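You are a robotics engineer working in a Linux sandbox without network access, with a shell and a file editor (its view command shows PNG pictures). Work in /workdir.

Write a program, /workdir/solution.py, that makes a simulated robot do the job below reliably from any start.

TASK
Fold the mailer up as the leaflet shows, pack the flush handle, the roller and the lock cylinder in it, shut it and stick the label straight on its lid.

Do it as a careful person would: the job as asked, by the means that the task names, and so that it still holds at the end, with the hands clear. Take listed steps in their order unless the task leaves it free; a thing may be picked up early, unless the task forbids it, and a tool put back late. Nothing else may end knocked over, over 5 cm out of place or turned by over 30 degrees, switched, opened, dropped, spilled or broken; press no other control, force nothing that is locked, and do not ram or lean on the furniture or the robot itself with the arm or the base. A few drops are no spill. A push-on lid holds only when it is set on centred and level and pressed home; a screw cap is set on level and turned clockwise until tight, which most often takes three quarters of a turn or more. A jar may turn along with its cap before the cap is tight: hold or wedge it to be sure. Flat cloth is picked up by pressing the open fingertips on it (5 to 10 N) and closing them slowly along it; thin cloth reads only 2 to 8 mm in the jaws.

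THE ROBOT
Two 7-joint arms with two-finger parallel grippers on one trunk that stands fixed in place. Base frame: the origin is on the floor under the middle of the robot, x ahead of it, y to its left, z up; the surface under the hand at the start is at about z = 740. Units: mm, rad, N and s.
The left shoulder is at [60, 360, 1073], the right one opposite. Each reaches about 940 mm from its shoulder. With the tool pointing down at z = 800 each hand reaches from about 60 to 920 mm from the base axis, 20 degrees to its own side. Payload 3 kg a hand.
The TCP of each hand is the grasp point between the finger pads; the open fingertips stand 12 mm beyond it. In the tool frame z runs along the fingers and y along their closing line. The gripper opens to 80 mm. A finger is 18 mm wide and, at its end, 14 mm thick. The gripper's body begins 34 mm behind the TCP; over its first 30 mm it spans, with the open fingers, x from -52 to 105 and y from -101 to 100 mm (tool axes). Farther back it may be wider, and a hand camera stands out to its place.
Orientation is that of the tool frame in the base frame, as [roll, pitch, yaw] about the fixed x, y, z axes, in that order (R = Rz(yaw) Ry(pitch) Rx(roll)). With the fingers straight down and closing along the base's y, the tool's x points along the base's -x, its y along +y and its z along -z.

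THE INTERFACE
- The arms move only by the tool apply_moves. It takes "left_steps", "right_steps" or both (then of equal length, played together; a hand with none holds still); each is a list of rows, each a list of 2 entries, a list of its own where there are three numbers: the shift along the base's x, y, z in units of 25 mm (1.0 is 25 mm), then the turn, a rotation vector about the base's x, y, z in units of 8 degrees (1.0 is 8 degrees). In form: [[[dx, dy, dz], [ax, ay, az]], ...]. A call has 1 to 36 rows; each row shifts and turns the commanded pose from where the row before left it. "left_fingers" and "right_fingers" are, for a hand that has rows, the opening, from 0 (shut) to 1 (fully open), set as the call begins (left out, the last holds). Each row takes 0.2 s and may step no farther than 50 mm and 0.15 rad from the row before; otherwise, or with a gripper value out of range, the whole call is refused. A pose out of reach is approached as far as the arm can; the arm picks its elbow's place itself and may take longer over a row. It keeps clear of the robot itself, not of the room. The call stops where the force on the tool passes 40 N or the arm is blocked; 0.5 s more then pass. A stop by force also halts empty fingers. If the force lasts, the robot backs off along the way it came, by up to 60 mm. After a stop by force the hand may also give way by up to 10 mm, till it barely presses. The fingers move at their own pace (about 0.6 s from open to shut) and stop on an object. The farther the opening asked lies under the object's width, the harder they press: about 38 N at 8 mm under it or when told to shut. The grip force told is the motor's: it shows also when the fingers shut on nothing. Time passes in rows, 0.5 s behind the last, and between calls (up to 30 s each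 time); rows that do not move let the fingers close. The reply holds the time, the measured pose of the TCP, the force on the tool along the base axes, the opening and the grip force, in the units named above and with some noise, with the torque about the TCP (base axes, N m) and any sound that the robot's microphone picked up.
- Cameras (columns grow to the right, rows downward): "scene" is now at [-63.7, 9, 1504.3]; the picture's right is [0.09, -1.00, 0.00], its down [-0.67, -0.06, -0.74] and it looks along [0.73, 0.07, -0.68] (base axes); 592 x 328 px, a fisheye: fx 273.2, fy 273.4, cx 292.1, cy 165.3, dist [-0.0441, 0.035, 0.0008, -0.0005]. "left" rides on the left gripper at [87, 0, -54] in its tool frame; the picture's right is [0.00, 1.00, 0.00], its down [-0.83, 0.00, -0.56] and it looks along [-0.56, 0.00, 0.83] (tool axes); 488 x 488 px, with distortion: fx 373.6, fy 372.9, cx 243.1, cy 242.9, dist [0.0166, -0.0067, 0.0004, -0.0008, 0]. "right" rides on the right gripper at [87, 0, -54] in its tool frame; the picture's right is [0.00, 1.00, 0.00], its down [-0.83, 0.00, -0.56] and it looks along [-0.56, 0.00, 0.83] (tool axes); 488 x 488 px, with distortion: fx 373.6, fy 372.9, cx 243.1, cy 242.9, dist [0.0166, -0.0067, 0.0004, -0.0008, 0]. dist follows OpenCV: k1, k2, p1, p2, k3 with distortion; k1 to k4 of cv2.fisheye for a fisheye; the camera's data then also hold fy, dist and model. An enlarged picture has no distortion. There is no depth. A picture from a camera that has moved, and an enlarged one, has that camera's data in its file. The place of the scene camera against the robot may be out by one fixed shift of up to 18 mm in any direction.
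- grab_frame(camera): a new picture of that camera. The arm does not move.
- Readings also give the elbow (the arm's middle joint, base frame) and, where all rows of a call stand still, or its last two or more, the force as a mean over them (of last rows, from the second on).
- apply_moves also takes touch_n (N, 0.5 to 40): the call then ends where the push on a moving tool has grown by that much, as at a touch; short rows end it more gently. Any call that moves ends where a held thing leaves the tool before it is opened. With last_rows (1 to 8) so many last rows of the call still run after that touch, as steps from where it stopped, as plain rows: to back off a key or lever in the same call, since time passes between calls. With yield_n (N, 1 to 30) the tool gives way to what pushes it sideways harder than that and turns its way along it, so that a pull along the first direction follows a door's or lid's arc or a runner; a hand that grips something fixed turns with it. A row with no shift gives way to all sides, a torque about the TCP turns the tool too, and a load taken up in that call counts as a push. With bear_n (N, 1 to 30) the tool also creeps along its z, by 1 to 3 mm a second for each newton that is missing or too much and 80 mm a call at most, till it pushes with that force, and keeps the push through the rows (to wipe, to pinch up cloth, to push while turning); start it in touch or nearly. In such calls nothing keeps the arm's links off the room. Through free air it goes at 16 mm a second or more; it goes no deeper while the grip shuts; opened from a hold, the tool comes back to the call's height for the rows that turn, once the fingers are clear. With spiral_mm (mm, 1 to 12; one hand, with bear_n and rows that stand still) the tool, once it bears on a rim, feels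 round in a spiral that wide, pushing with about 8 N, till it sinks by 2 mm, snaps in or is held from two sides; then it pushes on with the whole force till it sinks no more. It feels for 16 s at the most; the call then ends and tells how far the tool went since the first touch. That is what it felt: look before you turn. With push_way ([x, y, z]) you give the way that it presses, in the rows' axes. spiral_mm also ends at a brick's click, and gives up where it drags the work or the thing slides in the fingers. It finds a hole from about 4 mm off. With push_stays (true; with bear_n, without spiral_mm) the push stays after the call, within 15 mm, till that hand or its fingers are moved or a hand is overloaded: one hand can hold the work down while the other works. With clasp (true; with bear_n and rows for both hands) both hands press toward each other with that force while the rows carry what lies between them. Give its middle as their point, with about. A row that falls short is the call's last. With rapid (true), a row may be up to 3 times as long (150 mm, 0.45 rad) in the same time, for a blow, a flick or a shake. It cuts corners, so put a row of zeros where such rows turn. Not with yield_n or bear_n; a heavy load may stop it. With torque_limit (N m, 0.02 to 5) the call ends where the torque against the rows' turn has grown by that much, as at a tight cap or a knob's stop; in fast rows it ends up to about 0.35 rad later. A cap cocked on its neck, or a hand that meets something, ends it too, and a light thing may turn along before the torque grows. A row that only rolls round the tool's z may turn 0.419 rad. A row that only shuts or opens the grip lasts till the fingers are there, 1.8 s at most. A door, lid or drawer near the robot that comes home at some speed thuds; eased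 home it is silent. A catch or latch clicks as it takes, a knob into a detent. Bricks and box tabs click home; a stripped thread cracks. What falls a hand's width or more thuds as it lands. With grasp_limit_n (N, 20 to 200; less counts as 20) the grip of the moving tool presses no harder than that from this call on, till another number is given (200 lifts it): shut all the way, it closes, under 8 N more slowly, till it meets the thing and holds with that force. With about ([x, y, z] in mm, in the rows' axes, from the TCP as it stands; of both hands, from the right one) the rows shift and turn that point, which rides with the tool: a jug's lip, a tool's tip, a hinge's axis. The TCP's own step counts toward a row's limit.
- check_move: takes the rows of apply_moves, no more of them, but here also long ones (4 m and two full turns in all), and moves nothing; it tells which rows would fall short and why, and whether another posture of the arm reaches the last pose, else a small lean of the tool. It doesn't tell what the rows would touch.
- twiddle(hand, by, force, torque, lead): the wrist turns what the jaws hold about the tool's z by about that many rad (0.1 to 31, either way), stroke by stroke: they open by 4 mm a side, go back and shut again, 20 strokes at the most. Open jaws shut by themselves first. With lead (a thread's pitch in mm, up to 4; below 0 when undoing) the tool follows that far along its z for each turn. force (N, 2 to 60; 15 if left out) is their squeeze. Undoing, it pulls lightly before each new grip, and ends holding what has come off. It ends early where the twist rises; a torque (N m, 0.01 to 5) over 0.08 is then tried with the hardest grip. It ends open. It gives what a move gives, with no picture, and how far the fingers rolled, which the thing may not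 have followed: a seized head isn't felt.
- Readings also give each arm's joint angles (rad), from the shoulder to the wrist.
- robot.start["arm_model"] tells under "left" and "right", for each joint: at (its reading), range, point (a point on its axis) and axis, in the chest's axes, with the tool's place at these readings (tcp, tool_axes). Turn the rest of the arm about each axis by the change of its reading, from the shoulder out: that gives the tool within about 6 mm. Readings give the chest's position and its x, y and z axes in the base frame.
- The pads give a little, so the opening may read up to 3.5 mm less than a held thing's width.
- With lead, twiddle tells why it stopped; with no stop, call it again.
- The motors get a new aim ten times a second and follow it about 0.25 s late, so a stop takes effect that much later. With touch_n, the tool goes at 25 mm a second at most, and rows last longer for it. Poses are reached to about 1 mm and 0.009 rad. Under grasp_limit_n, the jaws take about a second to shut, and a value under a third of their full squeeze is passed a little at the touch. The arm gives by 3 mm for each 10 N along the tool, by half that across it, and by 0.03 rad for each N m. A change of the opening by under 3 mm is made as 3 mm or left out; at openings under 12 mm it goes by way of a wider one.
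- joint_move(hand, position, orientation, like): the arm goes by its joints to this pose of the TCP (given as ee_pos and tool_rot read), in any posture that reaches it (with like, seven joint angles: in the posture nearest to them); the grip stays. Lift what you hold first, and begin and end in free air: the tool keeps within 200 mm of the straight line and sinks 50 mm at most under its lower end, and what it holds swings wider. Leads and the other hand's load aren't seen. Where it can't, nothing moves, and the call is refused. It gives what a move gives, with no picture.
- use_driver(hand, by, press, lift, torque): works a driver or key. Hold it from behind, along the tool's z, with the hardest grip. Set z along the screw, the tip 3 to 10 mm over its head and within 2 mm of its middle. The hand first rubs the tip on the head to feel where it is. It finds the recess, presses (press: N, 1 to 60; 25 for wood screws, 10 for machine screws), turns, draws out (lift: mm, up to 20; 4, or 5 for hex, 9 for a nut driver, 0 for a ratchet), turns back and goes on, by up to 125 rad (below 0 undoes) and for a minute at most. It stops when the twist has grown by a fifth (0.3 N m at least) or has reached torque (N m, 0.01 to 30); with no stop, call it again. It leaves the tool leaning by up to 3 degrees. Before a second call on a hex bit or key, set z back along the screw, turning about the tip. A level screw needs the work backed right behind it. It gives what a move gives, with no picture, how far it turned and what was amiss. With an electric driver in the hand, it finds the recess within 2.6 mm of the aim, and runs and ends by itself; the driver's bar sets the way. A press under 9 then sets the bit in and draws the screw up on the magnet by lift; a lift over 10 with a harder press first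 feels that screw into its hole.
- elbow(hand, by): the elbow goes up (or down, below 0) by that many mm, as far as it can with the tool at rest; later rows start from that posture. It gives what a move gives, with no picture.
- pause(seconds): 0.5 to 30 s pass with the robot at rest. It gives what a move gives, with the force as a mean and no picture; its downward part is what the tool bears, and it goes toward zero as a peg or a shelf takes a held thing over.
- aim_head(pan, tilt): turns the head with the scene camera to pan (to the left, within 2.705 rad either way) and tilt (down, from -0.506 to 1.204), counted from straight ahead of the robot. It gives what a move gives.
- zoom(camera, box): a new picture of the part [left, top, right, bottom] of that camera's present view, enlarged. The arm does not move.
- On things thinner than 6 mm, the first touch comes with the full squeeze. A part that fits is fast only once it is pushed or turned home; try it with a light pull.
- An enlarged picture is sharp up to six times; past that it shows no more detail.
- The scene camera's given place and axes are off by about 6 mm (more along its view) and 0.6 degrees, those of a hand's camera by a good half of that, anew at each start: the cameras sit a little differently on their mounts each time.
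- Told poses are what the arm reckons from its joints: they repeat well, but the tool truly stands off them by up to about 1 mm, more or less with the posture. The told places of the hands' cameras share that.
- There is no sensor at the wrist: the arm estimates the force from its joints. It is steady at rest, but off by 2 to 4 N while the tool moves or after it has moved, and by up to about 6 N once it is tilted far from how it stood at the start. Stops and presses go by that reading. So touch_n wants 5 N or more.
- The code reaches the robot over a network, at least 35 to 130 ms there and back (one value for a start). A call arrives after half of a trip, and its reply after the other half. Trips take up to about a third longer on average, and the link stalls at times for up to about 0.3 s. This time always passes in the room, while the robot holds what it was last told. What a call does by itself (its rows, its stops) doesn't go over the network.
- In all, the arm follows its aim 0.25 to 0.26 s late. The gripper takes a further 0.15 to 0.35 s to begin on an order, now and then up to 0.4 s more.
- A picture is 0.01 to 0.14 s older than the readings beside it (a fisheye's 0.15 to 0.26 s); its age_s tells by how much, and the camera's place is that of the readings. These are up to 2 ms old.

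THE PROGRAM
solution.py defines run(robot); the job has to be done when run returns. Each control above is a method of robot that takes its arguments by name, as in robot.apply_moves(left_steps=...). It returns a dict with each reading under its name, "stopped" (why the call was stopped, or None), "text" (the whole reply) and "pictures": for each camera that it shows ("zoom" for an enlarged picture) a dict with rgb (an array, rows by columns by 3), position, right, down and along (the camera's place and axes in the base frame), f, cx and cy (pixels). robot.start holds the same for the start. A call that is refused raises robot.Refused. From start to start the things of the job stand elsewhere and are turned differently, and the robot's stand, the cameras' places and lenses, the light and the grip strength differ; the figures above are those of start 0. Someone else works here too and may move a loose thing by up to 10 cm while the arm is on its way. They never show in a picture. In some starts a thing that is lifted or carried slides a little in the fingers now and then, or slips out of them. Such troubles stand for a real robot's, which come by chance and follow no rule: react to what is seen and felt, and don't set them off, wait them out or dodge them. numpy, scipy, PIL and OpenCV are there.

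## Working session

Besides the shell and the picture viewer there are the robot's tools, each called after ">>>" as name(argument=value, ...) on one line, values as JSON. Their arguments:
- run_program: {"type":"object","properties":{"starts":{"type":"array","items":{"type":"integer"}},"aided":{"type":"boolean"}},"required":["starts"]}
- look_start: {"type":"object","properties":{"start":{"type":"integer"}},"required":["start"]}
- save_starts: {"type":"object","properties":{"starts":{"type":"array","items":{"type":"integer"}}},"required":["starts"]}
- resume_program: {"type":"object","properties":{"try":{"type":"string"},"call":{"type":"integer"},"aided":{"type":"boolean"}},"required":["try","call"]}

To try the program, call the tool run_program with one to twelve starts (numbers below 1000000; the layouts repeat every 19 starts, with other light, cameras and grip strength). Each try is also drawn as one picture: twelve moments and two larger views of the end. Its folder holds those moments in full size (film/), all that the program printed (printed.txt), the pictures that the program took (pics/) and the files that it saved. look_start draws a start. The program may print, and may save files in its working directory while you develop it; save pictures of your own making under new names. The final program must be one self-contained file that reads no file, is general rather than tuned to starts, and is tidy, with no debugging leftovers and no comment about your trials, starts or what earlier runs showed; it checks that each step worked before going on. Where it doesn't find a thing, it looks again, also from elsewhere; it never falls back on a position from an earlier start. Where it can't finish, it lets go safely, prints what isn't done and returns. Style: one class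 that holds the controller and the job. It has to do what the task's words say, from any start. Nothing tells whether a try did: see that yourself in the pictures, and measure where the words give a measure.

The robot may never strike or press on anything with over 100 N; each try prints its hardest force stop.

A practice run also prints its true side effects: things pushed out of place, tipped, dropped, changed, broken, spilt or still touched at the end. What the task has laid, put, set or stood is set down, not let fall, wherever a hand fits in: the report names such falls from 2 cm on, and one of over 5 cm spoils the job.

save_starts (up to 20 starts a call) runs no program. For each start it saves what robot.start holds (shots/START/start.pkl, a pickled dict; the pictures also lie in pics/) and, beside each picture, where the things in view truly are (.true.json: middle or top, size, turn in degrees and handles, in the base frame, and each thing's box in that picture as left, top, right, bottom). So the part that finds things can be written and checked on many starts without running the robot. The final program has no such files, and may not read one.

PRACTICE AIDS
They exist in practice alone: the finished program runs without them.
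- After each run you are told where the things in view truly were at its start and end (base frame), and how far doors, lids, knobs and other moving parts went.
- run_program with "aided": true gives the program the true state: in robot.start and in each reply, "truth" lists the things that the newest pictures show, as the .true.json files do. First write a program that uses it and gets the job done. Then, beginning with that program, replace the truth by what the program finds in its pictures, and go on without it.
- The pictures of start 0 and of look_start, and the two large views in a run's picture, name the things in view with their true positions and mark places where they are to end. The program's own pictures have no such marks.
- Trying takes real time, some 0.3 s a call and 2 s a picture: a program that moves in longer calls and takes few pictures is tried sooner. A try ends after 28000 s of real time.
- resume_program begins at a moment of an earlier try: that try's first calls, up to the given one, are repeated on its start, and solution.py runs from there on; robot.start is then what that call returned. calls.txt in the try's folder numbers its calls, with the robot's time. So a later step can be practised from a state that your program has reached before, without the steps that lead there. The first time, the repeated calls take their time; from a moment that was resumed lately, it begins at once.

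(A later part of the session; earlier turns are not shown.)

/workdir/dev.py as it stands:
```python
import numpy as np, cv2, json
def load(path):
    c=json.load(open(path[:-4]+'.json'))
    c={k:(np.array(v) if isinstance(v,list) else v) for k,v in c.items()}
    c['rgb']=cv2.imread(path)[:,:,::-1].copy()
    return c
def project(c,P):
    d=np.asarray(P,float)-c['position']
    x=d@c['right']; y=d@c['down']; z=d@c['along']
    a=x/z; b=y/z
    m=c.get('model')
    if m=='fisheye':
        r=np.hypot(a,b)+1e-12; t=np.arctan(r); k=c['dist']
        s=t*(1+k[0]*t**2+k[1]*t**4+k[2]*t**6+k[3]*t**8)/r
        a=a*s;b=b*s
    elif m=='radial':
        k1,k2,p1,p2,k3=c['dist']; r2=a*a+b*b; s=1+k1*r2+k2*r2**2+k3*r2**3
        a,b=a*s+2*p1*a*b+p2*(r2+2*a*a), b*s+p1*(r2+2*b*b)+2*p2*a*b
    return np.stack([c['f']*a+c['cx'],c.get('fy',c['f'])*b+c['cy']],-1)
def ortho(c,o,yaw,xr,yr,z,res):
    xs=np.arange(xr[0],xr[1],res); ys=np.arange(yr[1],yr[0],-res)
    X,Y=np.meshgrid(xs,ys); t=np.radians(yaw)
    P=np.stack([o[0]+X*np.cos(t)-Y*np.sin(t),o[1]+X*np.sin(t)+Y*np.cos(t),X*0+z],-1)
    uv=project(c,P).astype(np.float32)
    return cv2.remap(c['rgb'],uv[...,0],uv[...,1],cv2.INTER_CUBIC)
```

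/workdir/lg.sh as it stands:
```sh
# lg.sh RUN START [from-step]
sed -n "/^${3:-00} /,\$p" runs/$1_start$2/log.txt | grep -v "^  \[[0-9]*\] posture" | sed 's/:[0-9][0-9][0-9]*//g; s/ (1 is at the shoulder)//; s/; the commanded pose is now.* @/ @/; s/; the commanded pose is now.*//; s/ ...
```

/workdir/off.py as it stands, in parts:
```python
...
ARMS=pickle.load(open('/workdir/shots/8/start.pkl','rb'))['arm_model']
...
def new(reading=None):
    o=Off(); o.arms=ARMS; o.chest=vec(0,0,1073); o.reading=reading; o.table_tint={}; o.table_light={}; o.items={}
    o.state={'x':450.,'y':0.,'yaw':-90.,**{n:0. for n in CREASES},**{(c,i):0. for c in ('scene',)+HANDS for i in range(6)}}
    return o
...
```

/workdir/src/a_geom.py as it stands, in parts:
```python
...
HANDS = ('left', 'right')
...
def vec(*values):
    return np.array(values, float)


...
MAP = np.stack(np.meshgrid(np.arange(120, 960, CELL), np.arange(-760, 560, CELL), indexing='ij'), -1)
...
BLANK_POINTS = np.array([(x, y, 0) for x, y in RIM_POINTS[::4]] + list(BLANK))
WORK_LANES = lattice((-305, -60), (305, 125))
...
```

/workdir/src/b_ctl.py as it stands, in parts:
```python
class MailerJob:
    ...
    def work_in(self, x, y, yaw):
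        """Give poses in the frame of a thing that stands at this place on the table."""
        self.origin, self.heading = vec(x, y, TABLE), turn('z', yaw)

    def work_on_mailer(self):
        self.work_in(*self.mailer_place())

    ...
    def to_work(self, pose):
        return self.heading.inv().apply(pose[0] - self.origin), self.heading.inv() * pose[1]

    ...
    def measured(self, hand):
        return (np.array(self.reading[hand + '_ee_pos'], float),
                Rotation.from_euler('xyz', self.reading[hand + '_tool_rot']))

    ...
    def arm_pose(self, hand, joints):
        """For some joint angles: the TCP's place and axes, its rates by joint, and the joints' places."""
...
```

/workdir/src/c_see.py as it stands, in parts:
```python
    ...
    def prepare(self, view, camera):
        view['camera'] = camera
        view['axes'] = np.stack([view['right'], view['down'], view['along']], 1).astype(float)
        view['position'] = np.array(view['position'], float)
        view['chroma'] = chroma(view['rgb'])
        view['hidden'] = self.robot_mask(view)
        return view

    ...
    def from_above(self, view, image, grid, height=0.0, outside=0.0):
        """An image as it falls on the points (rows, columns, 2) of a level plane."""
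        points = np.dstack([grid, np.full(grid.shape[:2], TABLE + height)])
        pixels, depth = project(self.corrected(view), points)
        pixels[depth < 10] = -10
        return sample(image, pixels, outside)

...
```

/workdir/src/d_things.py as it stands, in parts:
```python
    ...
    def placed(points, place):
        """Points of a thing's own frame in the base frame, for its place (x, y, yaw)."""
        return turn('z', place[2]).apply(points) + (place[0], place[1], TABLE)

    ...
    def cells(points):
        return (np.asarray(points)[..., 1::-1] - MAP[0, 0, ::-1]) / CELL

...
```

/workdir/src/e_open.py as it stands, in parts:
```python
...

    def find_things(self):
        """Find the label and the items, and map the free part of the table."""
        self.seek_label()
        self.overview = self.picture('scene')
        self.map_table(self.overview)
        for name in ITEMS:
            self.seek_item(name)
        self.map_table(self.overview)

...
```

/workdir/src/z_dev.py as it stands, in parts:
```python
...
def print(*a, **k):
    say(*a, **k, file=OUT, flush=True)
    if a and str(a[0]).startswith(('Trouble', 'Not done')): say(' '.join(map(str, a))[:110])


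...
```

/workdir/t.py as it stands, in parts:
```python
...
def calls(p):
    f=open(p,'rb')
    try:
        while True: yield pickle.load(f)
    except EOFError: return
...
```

```bash
cd /workdir && cat t.py off.py
```

```text
from off import *
def calls(p):
    f=open(p,'rb')
    try:
        while True: yield pickle.load(f)
    except EOFError: return
if __name__=='__main__':
  for k in (0,1,4,5):
    st=pickle.load(open(f'shots/{k}/start.pkl','rb')); o=new(st); o.arms=st['arm_model']; o.chest=vec(*st['chest position'])
    prev=st
    print('start',k)
    for n,name,a,r,w in calls(f'runs/089_start{k}/calls.pkl'):
        if name=='apply_moves':
            for h in HANDS:
                steps=a[h+'_steps']
                if np.abs(np.array(steps)).sum()<0.1: continue
                o.reading=prev; p,R=o.measured(h); poses=[]
                for d,t in steps: p=p+25*np.array(d); R=Rotation.from_rotvec(8*np.array(t),degrees=True)*R; poses.append((p,R))
                q,e=o.follow(h,vec(*prev[h+'_joint angles']),poses); qt=vec(*r[h+'_joint angles'])
                if np.abs(q-qt).max()>0.12: print(n,h[0],np.round(prev[h+'_joint angles'],1),'->',qt.round(1),'pred',q.round(1),'e %.2f'%e,'dt %.1f/%.1f'%(r['time']-prev['time'],len(steps)*.2+.6))
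        prev=r
# offline harness
import json,pickle,glob,time,sys
exec(open('/workdir/src/a_geom.py').read())
np.set_printoptions(precision=2,suppress=True,linewidth=200)
exec(''.join(open(f).read() for f in sorted(glob.glob('/workdir/src/[b-g]_*.py'))))
ARMS=pickle.load(open('/workdir/shots/8/start.pkl','rb'))['arm_model']
class Off(MailerJob):
    def __init__(s): s.work_in(0,0,-90)
from dev import load
def measured(s,h): return np.array(s.reading[h+'_ee_pos']), Rotation.from_euler('xyz',s.reading[h+'_tool_rot'])
Off.measured=measured
def new(reading=None):
    o=Off(); o.arms=ARMS; o.chest=vec(0,0,1073); o.reading=reading; o.table_tint={}; o.table_light={}; o.items={}
    o.state={'x':450.,'y':0.,'yaw':-90.,**{n:0. for n in CREASES},**{(c,i):0. for c in ('scene',)+HANDS for i in range(6)}}
    return o
def shot(k):
    st=pickle.load(open(f'/workdir/shots/{k}/start.pkl','rb')); o=new(st)
    T={}
    for c in ('left','right','scene'): T.update({t['name']:t for t in json.load(open(f'/workdir/shots/{k}/pics/000_{c}.true.json'))['things']})
    return o,T
def overlay(o,v):
    im=v['rgb'][:,:,::-1].copy(); cam=o.corrected(v); F=panel_frames(o.state)
    im[v['hidden']]=(im[v['hidden']]*0.6).astype(np.uint8)
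    for n in PANELS:
        p,d=project(cam,panel_points(F,n,PANELS[n][3]))
        if d.min()>10: cv2.polylines(im,[np.round(p*16).astype(np.int32)],True,(255,80,0),1,cv2.LINE_AA,4)
    return im
```

View /workdir/runs/090_start5/film.png

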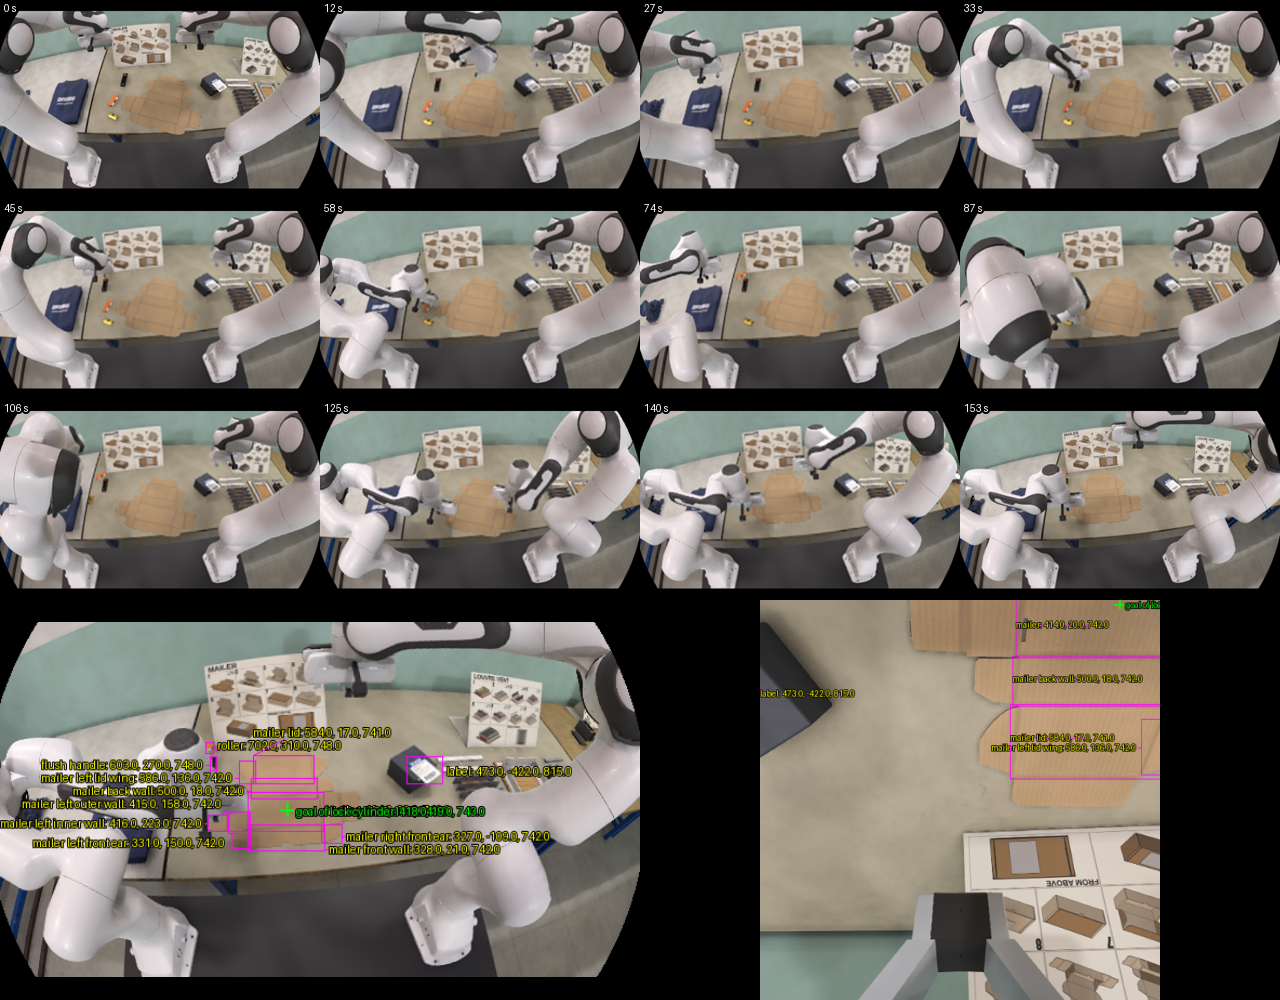

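```bash
cd /workdir && cat > b1.py <<'E'
from t import *
a=ARMS['left']; print(np.round(a['range'],2).T); 
for k in range(12):
    st=pickle.load(open(f'shots/{k}/start.pkl','rb')); o=new(st); o.arms=st['arm_model']; o.chest=vec(*st['chest position'])
    last=None
    for n,name,a,r,w in calls(f'runs/090_start{k}/calls.pkl'):
        t=r['text']
        if "robot's body" in t:
            h='left' if 'left hand out' in t or '(left hand)' in t else 'right'
            q=vec(*r[h+'_joint angles'])
            if last is not None and np.abs(q-last).max()<0.15: continue
            last=q
            tcp,tool,rates,pts=o.arm_pose(h,q); S=pts[1]
            W7=tcp-tool[:,2]*207
            print(k,n,h[0],q.round(2),'tcp',tcp.round(),'E',pts[3].round(),'W',pts[5].round(),'dW %.0f dW7 %.0f'%(np.linalg.norm(pts[5]-S),np.linalg.norm(W7-S)), 'cam',tool[:,0].round(1), 'STOP' if r['stopped'] else '')
print(pts.round())
E
python3 b1.py
```

```text
[[-2.86 -1.73 -2.86  0.1  -2.86 -0.58 -3.65]
 [ 2.86  1.73  2.86  3.04  2.86  3.12  2.08]]
0 79 l [-1.59  0.14  1.83  3.03 -0.74  0.19 -1.15] tcp [309. 230. 817.] E [ 139.  383. 1389.] W [ 260.  303. 1024.] dW 214 dW7 285 cam [ 0.5  0.8 -0. ] 
1 59 l [-1.19  0.68  1.37  2.82 -1.36  0.67 -1.71] tcp [339. 197. 813.] E [ 214.  526. 1309.] W [ 328.  285. 1020.] dW 283 dW7 328 cam [ 1.  0. -0.] 
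2 222 r [-1.67  0.31  1.66  2.98 -0.67 -0.06 -0.74] tcp [ 401. -234.  876.] E [ 133. -457. 1376.] W [ 285. -349. 1031.] dW 229 dW7 298 cam [-0.2 -0.9 -0.4] STOP
4 211 r [-1.48  0.26  1.57  2.97 -0.67 -0.12 -0.73] tcp [ 398. -206.  873.] E [ 149. -435. 1378.] W [ 288. -328. 1026.] dW 235 dW7 302 cam [-0.1 -0.9 -0.4] STOP
5 89 l [-1.34  1.13  1.51  2.82 -1.48  1.14  1.45] tcp [343. 196. 841.] E [ 207.  621. 1204.] W [ 331.  282. 1048.] dW 283 dW7 328 cam [-1.  0. -0.] 
6 224 r [-2.15  0.53  1.95  3.04 -0.83  0.26 -0.44] tcp [ 377. -283.  891.] E [  51. -513. 1361.] W [ 271. -385. 1062.] dW 213 dW7 282 cam [-0.5 -0.8 -0.3] 
7 213 r [-1.49  0.27  1.62  2.94 -0.75 -0.05 -0.51] tcp [ 393. -191.  876.] E [ 149. -434. 1379.] W [ 296. -318. 1033.] dW 243 dW7 308 cam [-0.2 -0.9 -0.4] STOP
8 222 r [-1.84  0.38  1.75  3.   -0.72  0.04 -0.7 ] tcp [ 396. -252.  879.] E [ 112. -480. 1373.] W [ 284. -363. 1039.] dW 226 dW7 296 cam [-0.2 -0.9 -0.4] STOP
9 246 r [-2.19  0.52  1.91  3.03 -0.79  0.26 -0.6 ] tcp [ 383. -306.  888.] E [  46. -514. 1360.] W [ 270. -401. 1059.] dW 215 dW7 285 cam [-0.4 -0.8 -0.3] 
11 242 r [-1.94  0.36  1.86  3.03 -0.73  0.02 -0.59] tcp [ 383. -252.  879.] E [ 102. -472. 1377.] W [ 271. -362. 1040.] dW 214 dW7 283 cam [-0.3 -0.9 -0.4] 
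[[  60. -360. 1073.]
 [  60. -360. 1073.]
 [  20. -464. 1369.]
 [ 102. -472. 1377.]
 [ 271. -362. 1040.]
 [ 271. -362. 1040.]
 [ 362. -282.  972.]]
```

```bash
cd /workdir && cat > b2.py <<'E'
from t import *
ims=[]
for k,ck in ((1,'100'),(4,'02'),(6,'02'),(7,'02'),(9,'02'),(10,'02')):
    d=pickle.load(open(f'runs/090_start{k}/ck_{ck}.pkl','rb')); o=new(); o.__dict__.update(d)
    S=[s for s in calls(f'runs/090_start{k}/seen.pkl') if 'find_things' in s['where'] and s['view'].get('model')=='fisheye'][0]
    v=S['view']; v['rgb']=cv2.imread(glob.glob(f"runs/090_start{k}/pics/{v['n']:03d}_*.png")[0])
    im=o.from_above(v,v['rgb'],MAP)
    im=cv2.resize(im,None,fx=2,fy=2)
    def dr(m,c):
        cs=cv2.findContours(cv2.resize(np.uint8(m),None,fx=2,fy=2,interpolation=0),cv2.RETR_LIST,cv2.CHAIN_APPROX_NONE)[0]; cv2.drawContours(im,cs,-1,c,1)
    dr(o.room>0,(0,255,0))
    for P,c in ((BLANK_POINTS,(255,0,0)),(WORK_LANES,(0,0,255))):
        for p in o.cells(o.placed(P,o.work))*2: cv2.circle(im,(int(p[0]),int(p[1])),1,c,-1)
    im=im[::-1,::-1].copy(); cv2.putText(im,str(k),(10,30),0,1,(0,255,255),2); ims.append(im)
cv2.imwrite('v/a.png',np.vstack([np.hstack(ims[i:i+2]) for i in (0,2,4)]))
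E
ls runs/090_start1 runs/090_start1/pics | head -40; python3 b2.py
```

```text
runs/090_start1:
calls.pkl
calls.txt
ck_00.pkl
ck_01.pkl
ck_100.pkl
film
film.png
log.txt
pics
printed.txt
seen.pkl
solution.py

runs/090_start1/pics:
000_left.json
000_left.png
000_right.json
000_right.png
000_scene.json
000_scene.png
003_scene.json
003_scene.png
006_left.json
006_left.png
010_left.json
010_left.png
015_right.json
015_right.png
018_right.json
018_right.png
021_zoom.json
021_zoom.png
022_zoom.json
022_zoom.png
023_zoom.json
023_zoom.png
024_zoom.json
024_zoom.png
025_scene.json
```

View /workdir/v/a.png

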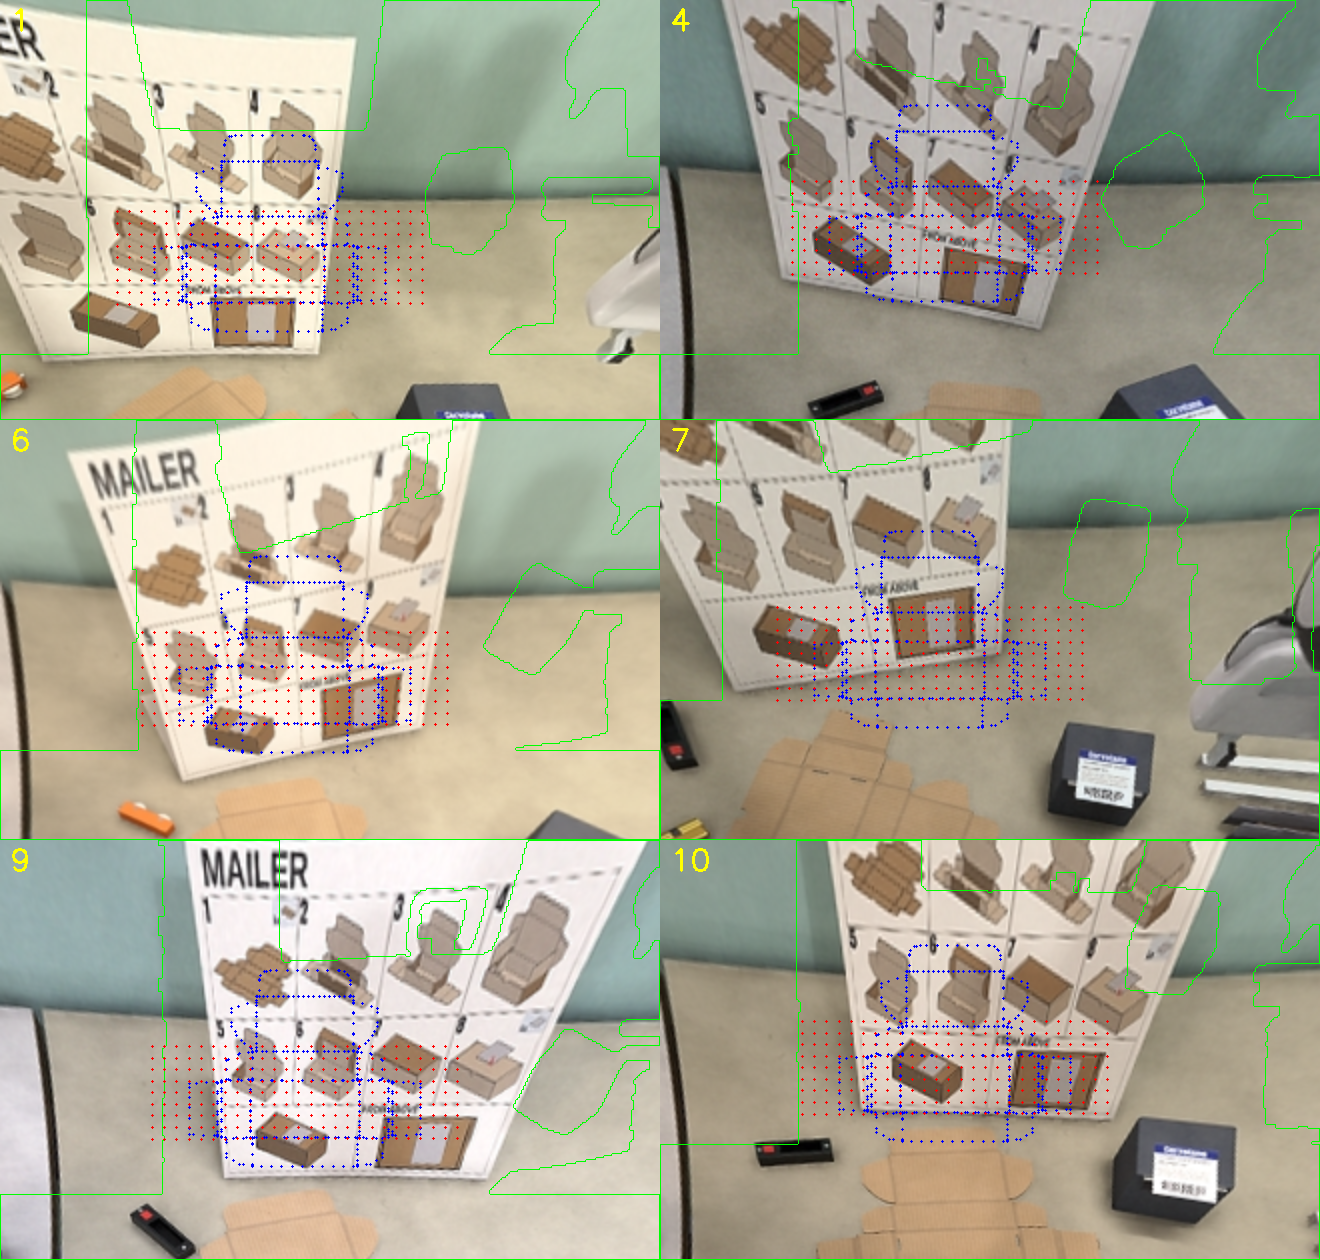

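```bash
cd /workdir && head -32 runs/090_start1/calls.txt | cut -c1-110; python3 -c "
from t import *
print([(n,name) for n,name,*_ in calls('runs/090_start1/calls.pkl')][:22]); print([(s['view']['n'],s['view']['camera']) for s in calls('runs/090_start1/seen.pkl')][:14])"; ls runs/090_start1/pics | grep png | tr '\n' ' '; cat build.py
```

```text
1 1.3 s aim_head
2 4.0 s apply_moves
3 4.1 s grab_frame
4 4.6 s check_move
5 8.1 s apply_moves
6 8.3 s grab_frame
7 8.5 s check_move
8 12.7 s apply_moves
9 12.8 s grab_frame
10 16.3 s apply_moves
11 16.4 s check_move
12 19.9 s apply_moves
13 20.0 s grab_frame
14 20.2 s check_move
15 24.5 s apply_moves
16 24.6 s grab_frame
17 28.3 s apply_moves
18 28.5 s zoom
19 28.9 s zoom
20 29.1 s zoom
21 29.3 s zoom
22 29.6 s grab_frame
23 29.7 s zoom
24 30.0 s zoom
25 30.2 s zoom
26 35.6 s joint_move
27 35.8 s check_move
28 38.4 s apply_moves
29 38.5 s grab_frame
30 39.7 s apply_moves
31 39.9 s grab_frame
32 41.0 s apply_moves
[(1, 'aim_head'), (2, 'apply_moves'), (5, 'apply_moves'), (8, 'apply_moves'), (10, 'apply_moves'), (12, 'apply_moves'), (15, 'apply_moves'), (17, 'apply_moves'), (26, 'joint_move'), (28, 'apply_moves'), (30, 'apply_moves'), (32, 'apply_moves'), (33, 'apply_moves'), (34, 'apply_moves'), (35, 'apply_moves'), (36, 'apply_moves'), (37, 'apply_moves'), (38, 'apply_moves'), (39, 'apply_moves'), (41, 'apply_moves'), (43, 'joint_move'), (45, 'joint_move')]
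[(3, 'scene'), (6, 'left'), (9, 'left'), (13, 'right'), (16, 'right'), (18, 'scene'), (19, 'scene'), (20, 'scene'), (21, 'scene'), (22, 'scene'), (23, 'scene'), (24, 'scene'), (25, 'scene'), (29, 'left')]
000_left.png 000_right.png 000_scene.png 003_scene.png 006_left.png 010_left.png 015_right.png 018_right.png 021_zoom.png 022_zoom.png 023_zoom.png 024_zoom.png 025_scene.png 026_zoom.png 027_zoom.png 028_zoom.png 033_left.png 035_left.png 046_left.png 049_zoom.png 061_zoom.png import sys,glob,base64,zlib,pickle
# build.py [run ckname] | build.py final
core=''.join(open(f).read() for f in sorted(glob.glob('/workdir/src/[a-g]_*.py')))
if sys.argv[1:]==['final']: s=core
else:
    ck=''
    if len(sys.argv)>2:
        f=glob.glob('/workdir/runs/%s/ck_%s.pkl'%(sys.argv[1],sys.argv[2]))[0]
        ck=base64.b64encode(zlib.compress(open(f,'rb').read())).decode(); print(f,'call',pickle.load(open(f,'rb'))['n'])
    s=core+open('/workdir/src/z_dev.py').read()+'\nVERBOSE = False\n'+open('/workdir/exp.py').read()+'\nCHECKPOINT = %r\n'%ck
compile(s,'solution.py','exec'); open('/workdir/solution.py','w').write(s)
```

```bash
cd /workdir && cat >> t.py <<'E'
def seen(run):
    files=[f for f in sorted(glob.glob(f'runs/{run}/pics/*.png')) if '/000_' not in f]
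    S=list(calls(f'runs/{run}/seen.pkl'))
    for s,f in zip(S[::-1],files[::-1]): s['file']=f
    return S
def restore(s,run=None,ck=None):
    o=new(s['reading'])
    if ck: o.__dict__.update(pickle.load(open(f'runs/{run}/ck_{ck}.pkl','rb')))
    o.state=dict(s['state']); o.items=dict(s['items']); o.locked=s['locked']; o.label=s['label']; o.table_tint=s['tint']; o.table_light=s['light']
    v=dict(s['view']); v['rgb']=cv2.imread(s['file'])[:,:,::-1].copy(); o.work_on_mailer()
    return o,o.prepare(v,v['camera'])
E
cat > b2.py <<'E'
from t import *
ims=[]
for k,ck in ((1,'100'),(4,'02'),(6,'02'),(7,'02'),(9,'02'),(10,'02')):
    S=[s for s in seen(f'090_start{k}') if 'find_things' in s['where'] and s['view'].get('model')=='fisheye'][0]
    o,v=restore(S,f'090_start{k}',ck)
    im=o.from_above(v,v['rgb'][:,:,::-1].copy(),MAP)
    im=cv2.resize(im,None,fx=2,fy=2)
    def dr(m,c):
        cs=cv2.findContours(cv2.resize(np.uint8(m),None,fx=2,fy=2,interpolation=0),cv2.RETR_LIST,cv2.CHAIN_APPROX_NONE)[0]; cv2.drawContours(im,cs,-1,c,1)
    dr(o.room>0,(0,255,0))
    for P,c in ((BLANK_POINTS,(255,0,0)),(WORK_LANES,(0,0,255))):
        for p in o.cells(o.placed(P,o.work))*2: cv2.circle(im,(int(p[0]),int(p[1])),1,c,-1)
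    im=im[::-1,::-1].copy(); cv2.putText(im,str(k),(10,30),0,1,(0,255,255),2); ims.append(im)
cv2.imwrite('v/a.png',np.vstack([np.hstack(ims[i:i+2]) for i in (0,2,4)]))
E
python3 b2.py
```

```text
(no output)
```

View /workdir/v/a.png

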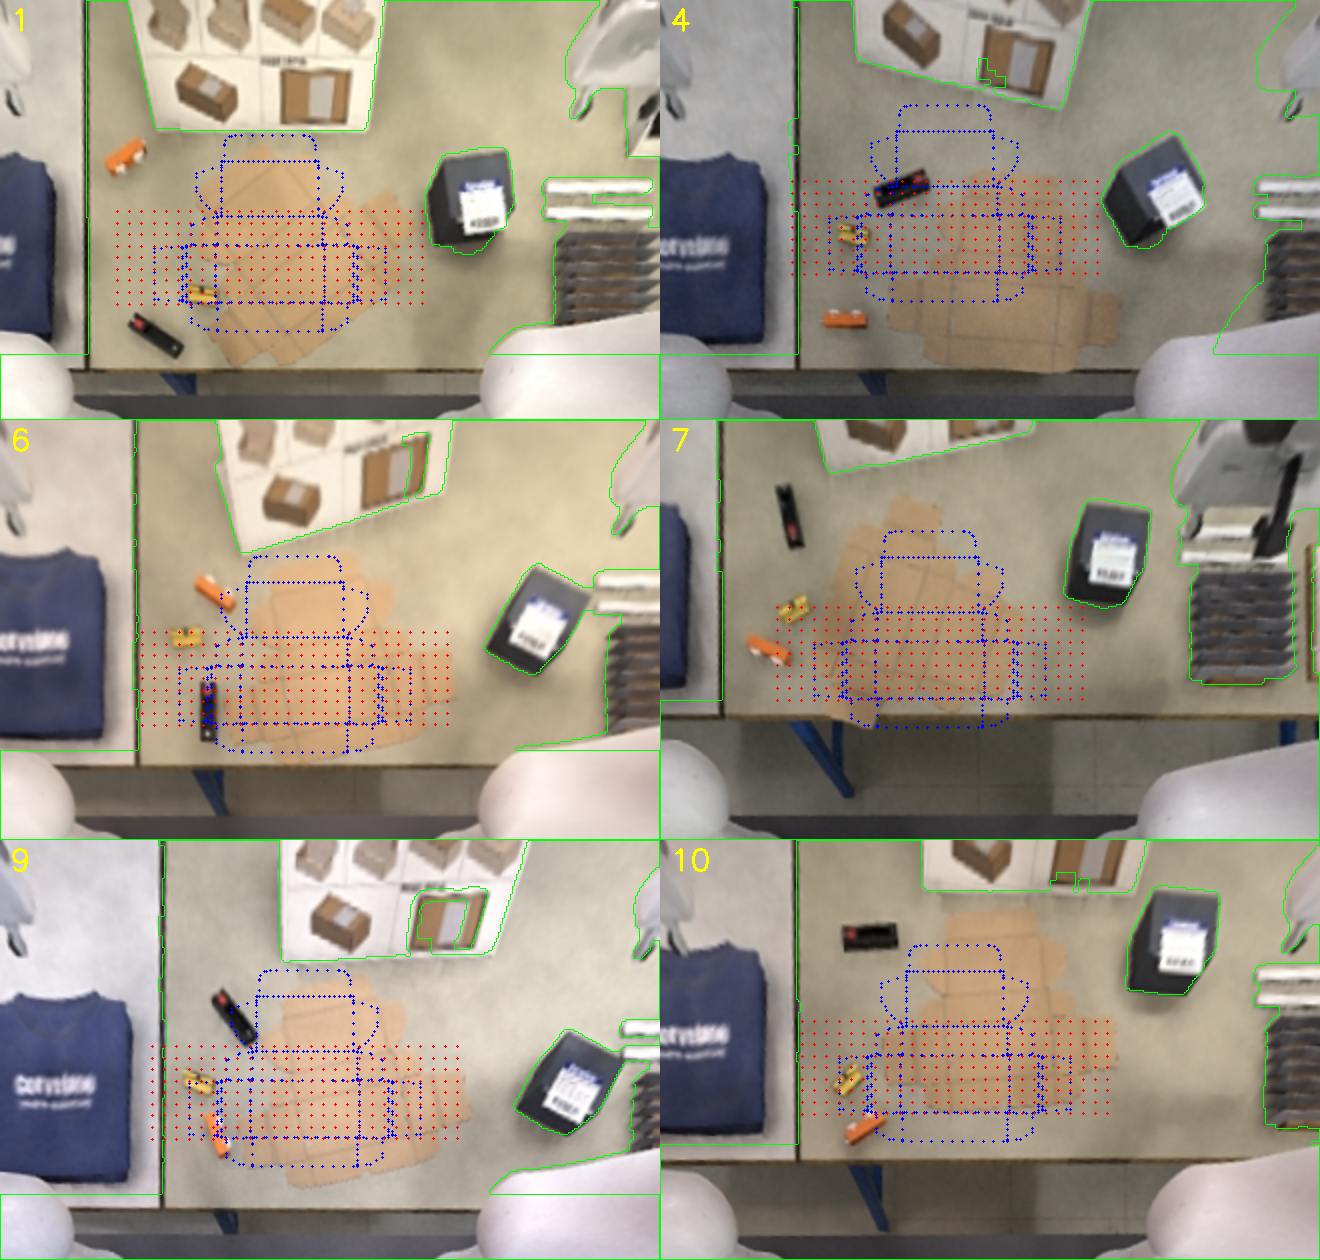

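```bash
cd /workdir && cat > b3.py <<'E'
from t import *
import re
for k in (2,4,6,7,8,9,11):
    run=f'090_start{k}'; S=seen(run); C=list(calls(f'runs/{run}/calls.pkl'))
    L=open(f'runs/{run}/log.txt').read(); n0=int(re.search(r'^05 .*@(\d+)',L,re.M)[1]); n1=int(re.search(r'^07 .*@(\d+)',L,re.M)[1])
    line=''; o=new()
    for n,name,a,r,w in C:
        if not n0<n<=n1 or name!='apply_moves' or not w.startswith('raise_flap'): continue
        s=[s for s in S if s['view']['n']<n and 'mailer' in s['truth']][-1]; T=s['truth']['mailer']; st=s['state']
        if not line: line='%d [%d] err(%.1f %.1f %.1f) '%(k,n,st['x']-T['centre'][0],st['y']-T['centre'][1],st['yaw']-T['yaw']); cnt=0; o.work_in(st['x'],st['y'],st['yaw'])
        o.reading=r; cnt+=1
        if cnt<=4:
            for h in HANDS:
                p=o.to_work(o.measured(h))[0]; F=o.heading.inv().apply(r[h+'_force'])
                line+='%s(%.1f %.1f|%.0f %.0f)'%(h[0],abs(p[0]),p[2],F[0],F[2])
            line+='  '
        if len(a['left_steps'])>=5 and cnt>6 and r['right_ee_pos'][2]>820 or r['left_ee_pos'][2]>820:
            s=[s for s in S if s['view']['n']>n and 'review' in s['where']][0]['truth']
            print(line,[round(s.get(f'mailer {h} back ear',{}).get('now',-1)) for h in HANDS]); line=''
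E
python3 b3.py
```

```text
Traceback (most recent call last):
  File "/workdir/b3.py", line 18, in <module>
    s=[s for s in S if s['view']['n']>n and 'review' in s['where']][0]['truth']
      ~~~~~~~~~~~~~~~~~~~~~~~~~~~~~~~~~~~~~~~~~~~~~~~~~~~~~~~~~~~~~^^^
IndexError: list index out of range
```

```bash
cd /workdir && sed -i "s/and 'review' in s\['where'\]/and 'measure' in s['where']+'measure' and 'look' in s['where']/" b3.py && python3 b3.py | cut -c1-250
```

```text
2 [147] err(1.3 -0.3 -0.1) l(196.6 14.9|3 3)r(196.7 14.9|1 2)  l(190.2 14.6|-9 6)r(190.2 15.1|13 5)  l(190.1 14.6|-9 7)r(187.1 30.9|9 -2)  l(188.8 14.7|-1 5)r(139.5 54.2|2 -1)   [-1, 88]
2 [163] err(1.7 -0.5 0.2) l(196.9 14.9|3 4)r(105.0 24.3|1 -0)  l(196.9 14.9|2 4)r(104.6 24.6|-0 -1)  l(190.7 14.9|-12 7)r(103.8 24.7|8 0)  l(187.0 30.2|-7 2)r(104.5 24.7|9 0)   [-1, 88]
2 [182] err(1.5 -1.0 -0.3) l(196.5 19.7|2 0)r(105.8 24.7|1 -1)  l(196.6 19.8|3 0)r(106.1 24.6|1 -1)  l(188.2 20.0|-5 2)r(104.8 24.7|8 1)  l(185.8 31.1|-4 1)r(104.5 24.7|8 1)   [-1, 88]
4 [155] err(1.5 -1.0 0.2) l(197.9 14.8|-2 0)r(196.6 15.1|-2 5)  l(189.4 14.8|-9 3)r(190.5 15.1|13 9)  l(189.8 14.7|-11 4)r(187.0 30.1|9 0)  l(189.6 14.8|-2 2)r(139.5 53.5|1 -1)   [-1, -1]
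4 [171] err(1.4 -0.7 0.0) l(197.2 14.8|-2 -0)r(104.6 25.1|-1 0)  l(197.2 14.8|-2 -1)r(104.6 24.7|-1 0)  l(190.7 14.9|-11 1)r(103.5 24.4|7 3)  l(187.5 31.3|-8 -1)r(103.2 24.4|7 2)   [-1, -1]
6 [149] err(0.5 -0.8 -0.0) l(196.7 14.6|1 6)r(197.2 15.5|0 7)  l(189.9 14.6|-11 6)r(190.9 15.4|13 9)  l(189.9 14.6|-11 7)r(187.6 30.6|9 1)  l(187.6 14.5|2 4)r(139.7 53.8|0 -0)   [-1, 8]
6 [167] err(-0.3 -0.3 -0.0) l(197.1 14.6|1 4)r(196.7 21.9|-2 0)  l(189.8 14.5|-11 5)r(189.9 22.1|9 2)  l(189.8 14.5|-11 5)r(186.8 31.2|8 2)  l(188.7 14.5|-0 2)r(139.7 54.8|1 -2)   [-1, 88]
6 [183] err(-0.3 0.5 -0.2) l(196.6 14.6|1 4)r(104.6 25.6|-1 1)  l(196.5 14.6|1 4)r(104.7 25.8|-1 1)  l(190.8 14.5|-14 7)r(104.1 25.7|7 2)  l(186.9 30.2|-8 1)r(104.4 25.8|8 2)   [-1, 88]
7 [158] err(0.9 0.3 -0.0) l(197.2 14.9|1 4)r(197.8 15.0|-1 3)  l(189.4 14.9|-10 5)r(190.6 14.7|10 5)  l(189.4 14.9|-10 5)r(187.6 30.5|8 0)  l(188.8 14.7|-0 3)r(141.1 54.0|2 -0)   [-1, -1]
7 [174] err(1.1 0.7 0.1) l(196.6 14.9|2 2)r(104.9 25.1|0 1)  l(196.6 14.9|2 3)r(104.9 25.0|0 1)  l(190.5 14.8|-11 6)r(103.9 24.7|8 2)  l(187.3 30.8|-8 -0)r(104.3 24.7|9 3)   [-1, -1]
8 [148] err(-0.0 -1.2 -0.2) l(196.9 14.5|-2 4)r(197.0 15.0|0 4)  l(189.8 14.7|-11 5)r(189.9 14.8|11 4)  l(189.8 14.7|-11 5)r(186.8 31.0|8 -1)  l(188.7 14.7|0 3)r(140.0 53.9|0 -1)   [-1, 11]
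8 [166] err(-0.5 -1.7 -0.1) l(197.8 14.7|-1 6)r(196.1 23.4|-0 0)  l(190.3 14.7|-14 5)r(188.3 23.8|7 2)  l(190.3 14.7|-14 5)r(186.3 31.1|7 0)  l(189.8 14.7|-2 2)r(139.6 54.1|2 -1)   [-1, 88]
8 [182] err(-0.9 -1.1 -0.3) l(197.5 14.7|0 4)r(105.1 25.7|-1 1)  l(197.5 14.7|0 3)r(105.1 25.7|-1 0)  l(190.5 14.9|-13 6)r(103.8 25.5|6 0)  l(186.9 30.4|-8 -2)r(104.2 25.5|6 0)   [-1, 88]
9 [153] err(2.3 -1.0 -0.2) l(197.5 14.8|0 2)r(196.6 14.8|2 2)  l(190.6 15.0|-12 5)r(189.8 14.7|12 4)  l(190.6 15.0|-12 5)r(186.6 30.1|9 -2)  l(188.4 15.0|2 3)r(139.7 54.4|-1 -2)   [-1, 9]
9 [171] err(1.9 -1.5 -0.3) l(198.2 14.9|-2 7)r(196.2 22.1|-0 -2)  l(190.1 14.9|-12 6)r(189.3 22.9|9 -0)  l(189.7 14.9|-11 6)r(187.0 31.6|8 -0)  l(189.1 14.9|-2 5)r(139.4 54.2|1 -2)   [-1, 12]
9 [189] err(2.1 -1.6 -0.2) l(197.0 14.8|-0 2)r(195.8 24.4|1 -2)  l(190.9 15.0|-13 6)r(187.8 25.1|9 -0)  l(190.7 15.0|-12 5)r(186.2 31.1|7 -0)  l(189.5 14.7|-2 2)r(139.7 53.5|2 -2)   [-1, 88]
9 [205] err(1.6 -0.7 -0.1) l(197.4 14.9|-0 3)r(103.9 24.9|-1 -2)  l(197.6 14.9|-0 2)r(104.1 24.6|-1 -2)  l(191.2 15.0|-13 6)r(103.6 24.5|7 -0)  l(187.7 30.2|-9 1)r(104.2 24.5|8 0)   [-1, 88]
11 [150] err(1.1 -0.1 -0.2) l(197.1 14.8|2 -1)r(197.0 14.8|-1 2)  l(189.2 15.0|-10 2)r(191.7 15.0|14 4)  l(189.2 15.0|-10 2)r(188.0 30.5|12 1)  l(187.3 14.9|5 0)r(140.3 54.1|3 -2)   [-1, 9]
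11 [168] err(1.2 -0.1 -0.2) l(197.6 14.9|2 -1)r(196.4 22.1|2 -0)  l(190.4 14.8|-10 3)r(189.3 22.2|10 1)  l(190.2 14.8|-10 3)r(187.1 31.4|11 1)  l(188.5 14.6|3 1)r(139.7 54.1|2 -2)   [-1, 12]
11 [186] err(0.9 0.0 -0.1) l(197.4 14.8|1 -1)r(196.8 24.5|3 -0)  l(190.6 14.9|-10 0)r(189.1 24.6|11 1)  l(190.5 14.9|-10 0)r(186.7 31.3|11 1)  l(189.8 14.7|1 -2)r(140.7 54.3|4 -1)   [-1, 88]
11 [202] err(1.0 0.8 -0.3) l(197.3 14.9|2 1)r(105.6 25.5|2 -0)  l(197.3 14.9|2 1)r(105.9 25.4|2 0)  l(190.9 14.7|-8 1)r(104.2 25.4|8 1)  l(187.2 30.5|-5 -3)r(104.7 25.4|10 1)   [-1, 88]
```

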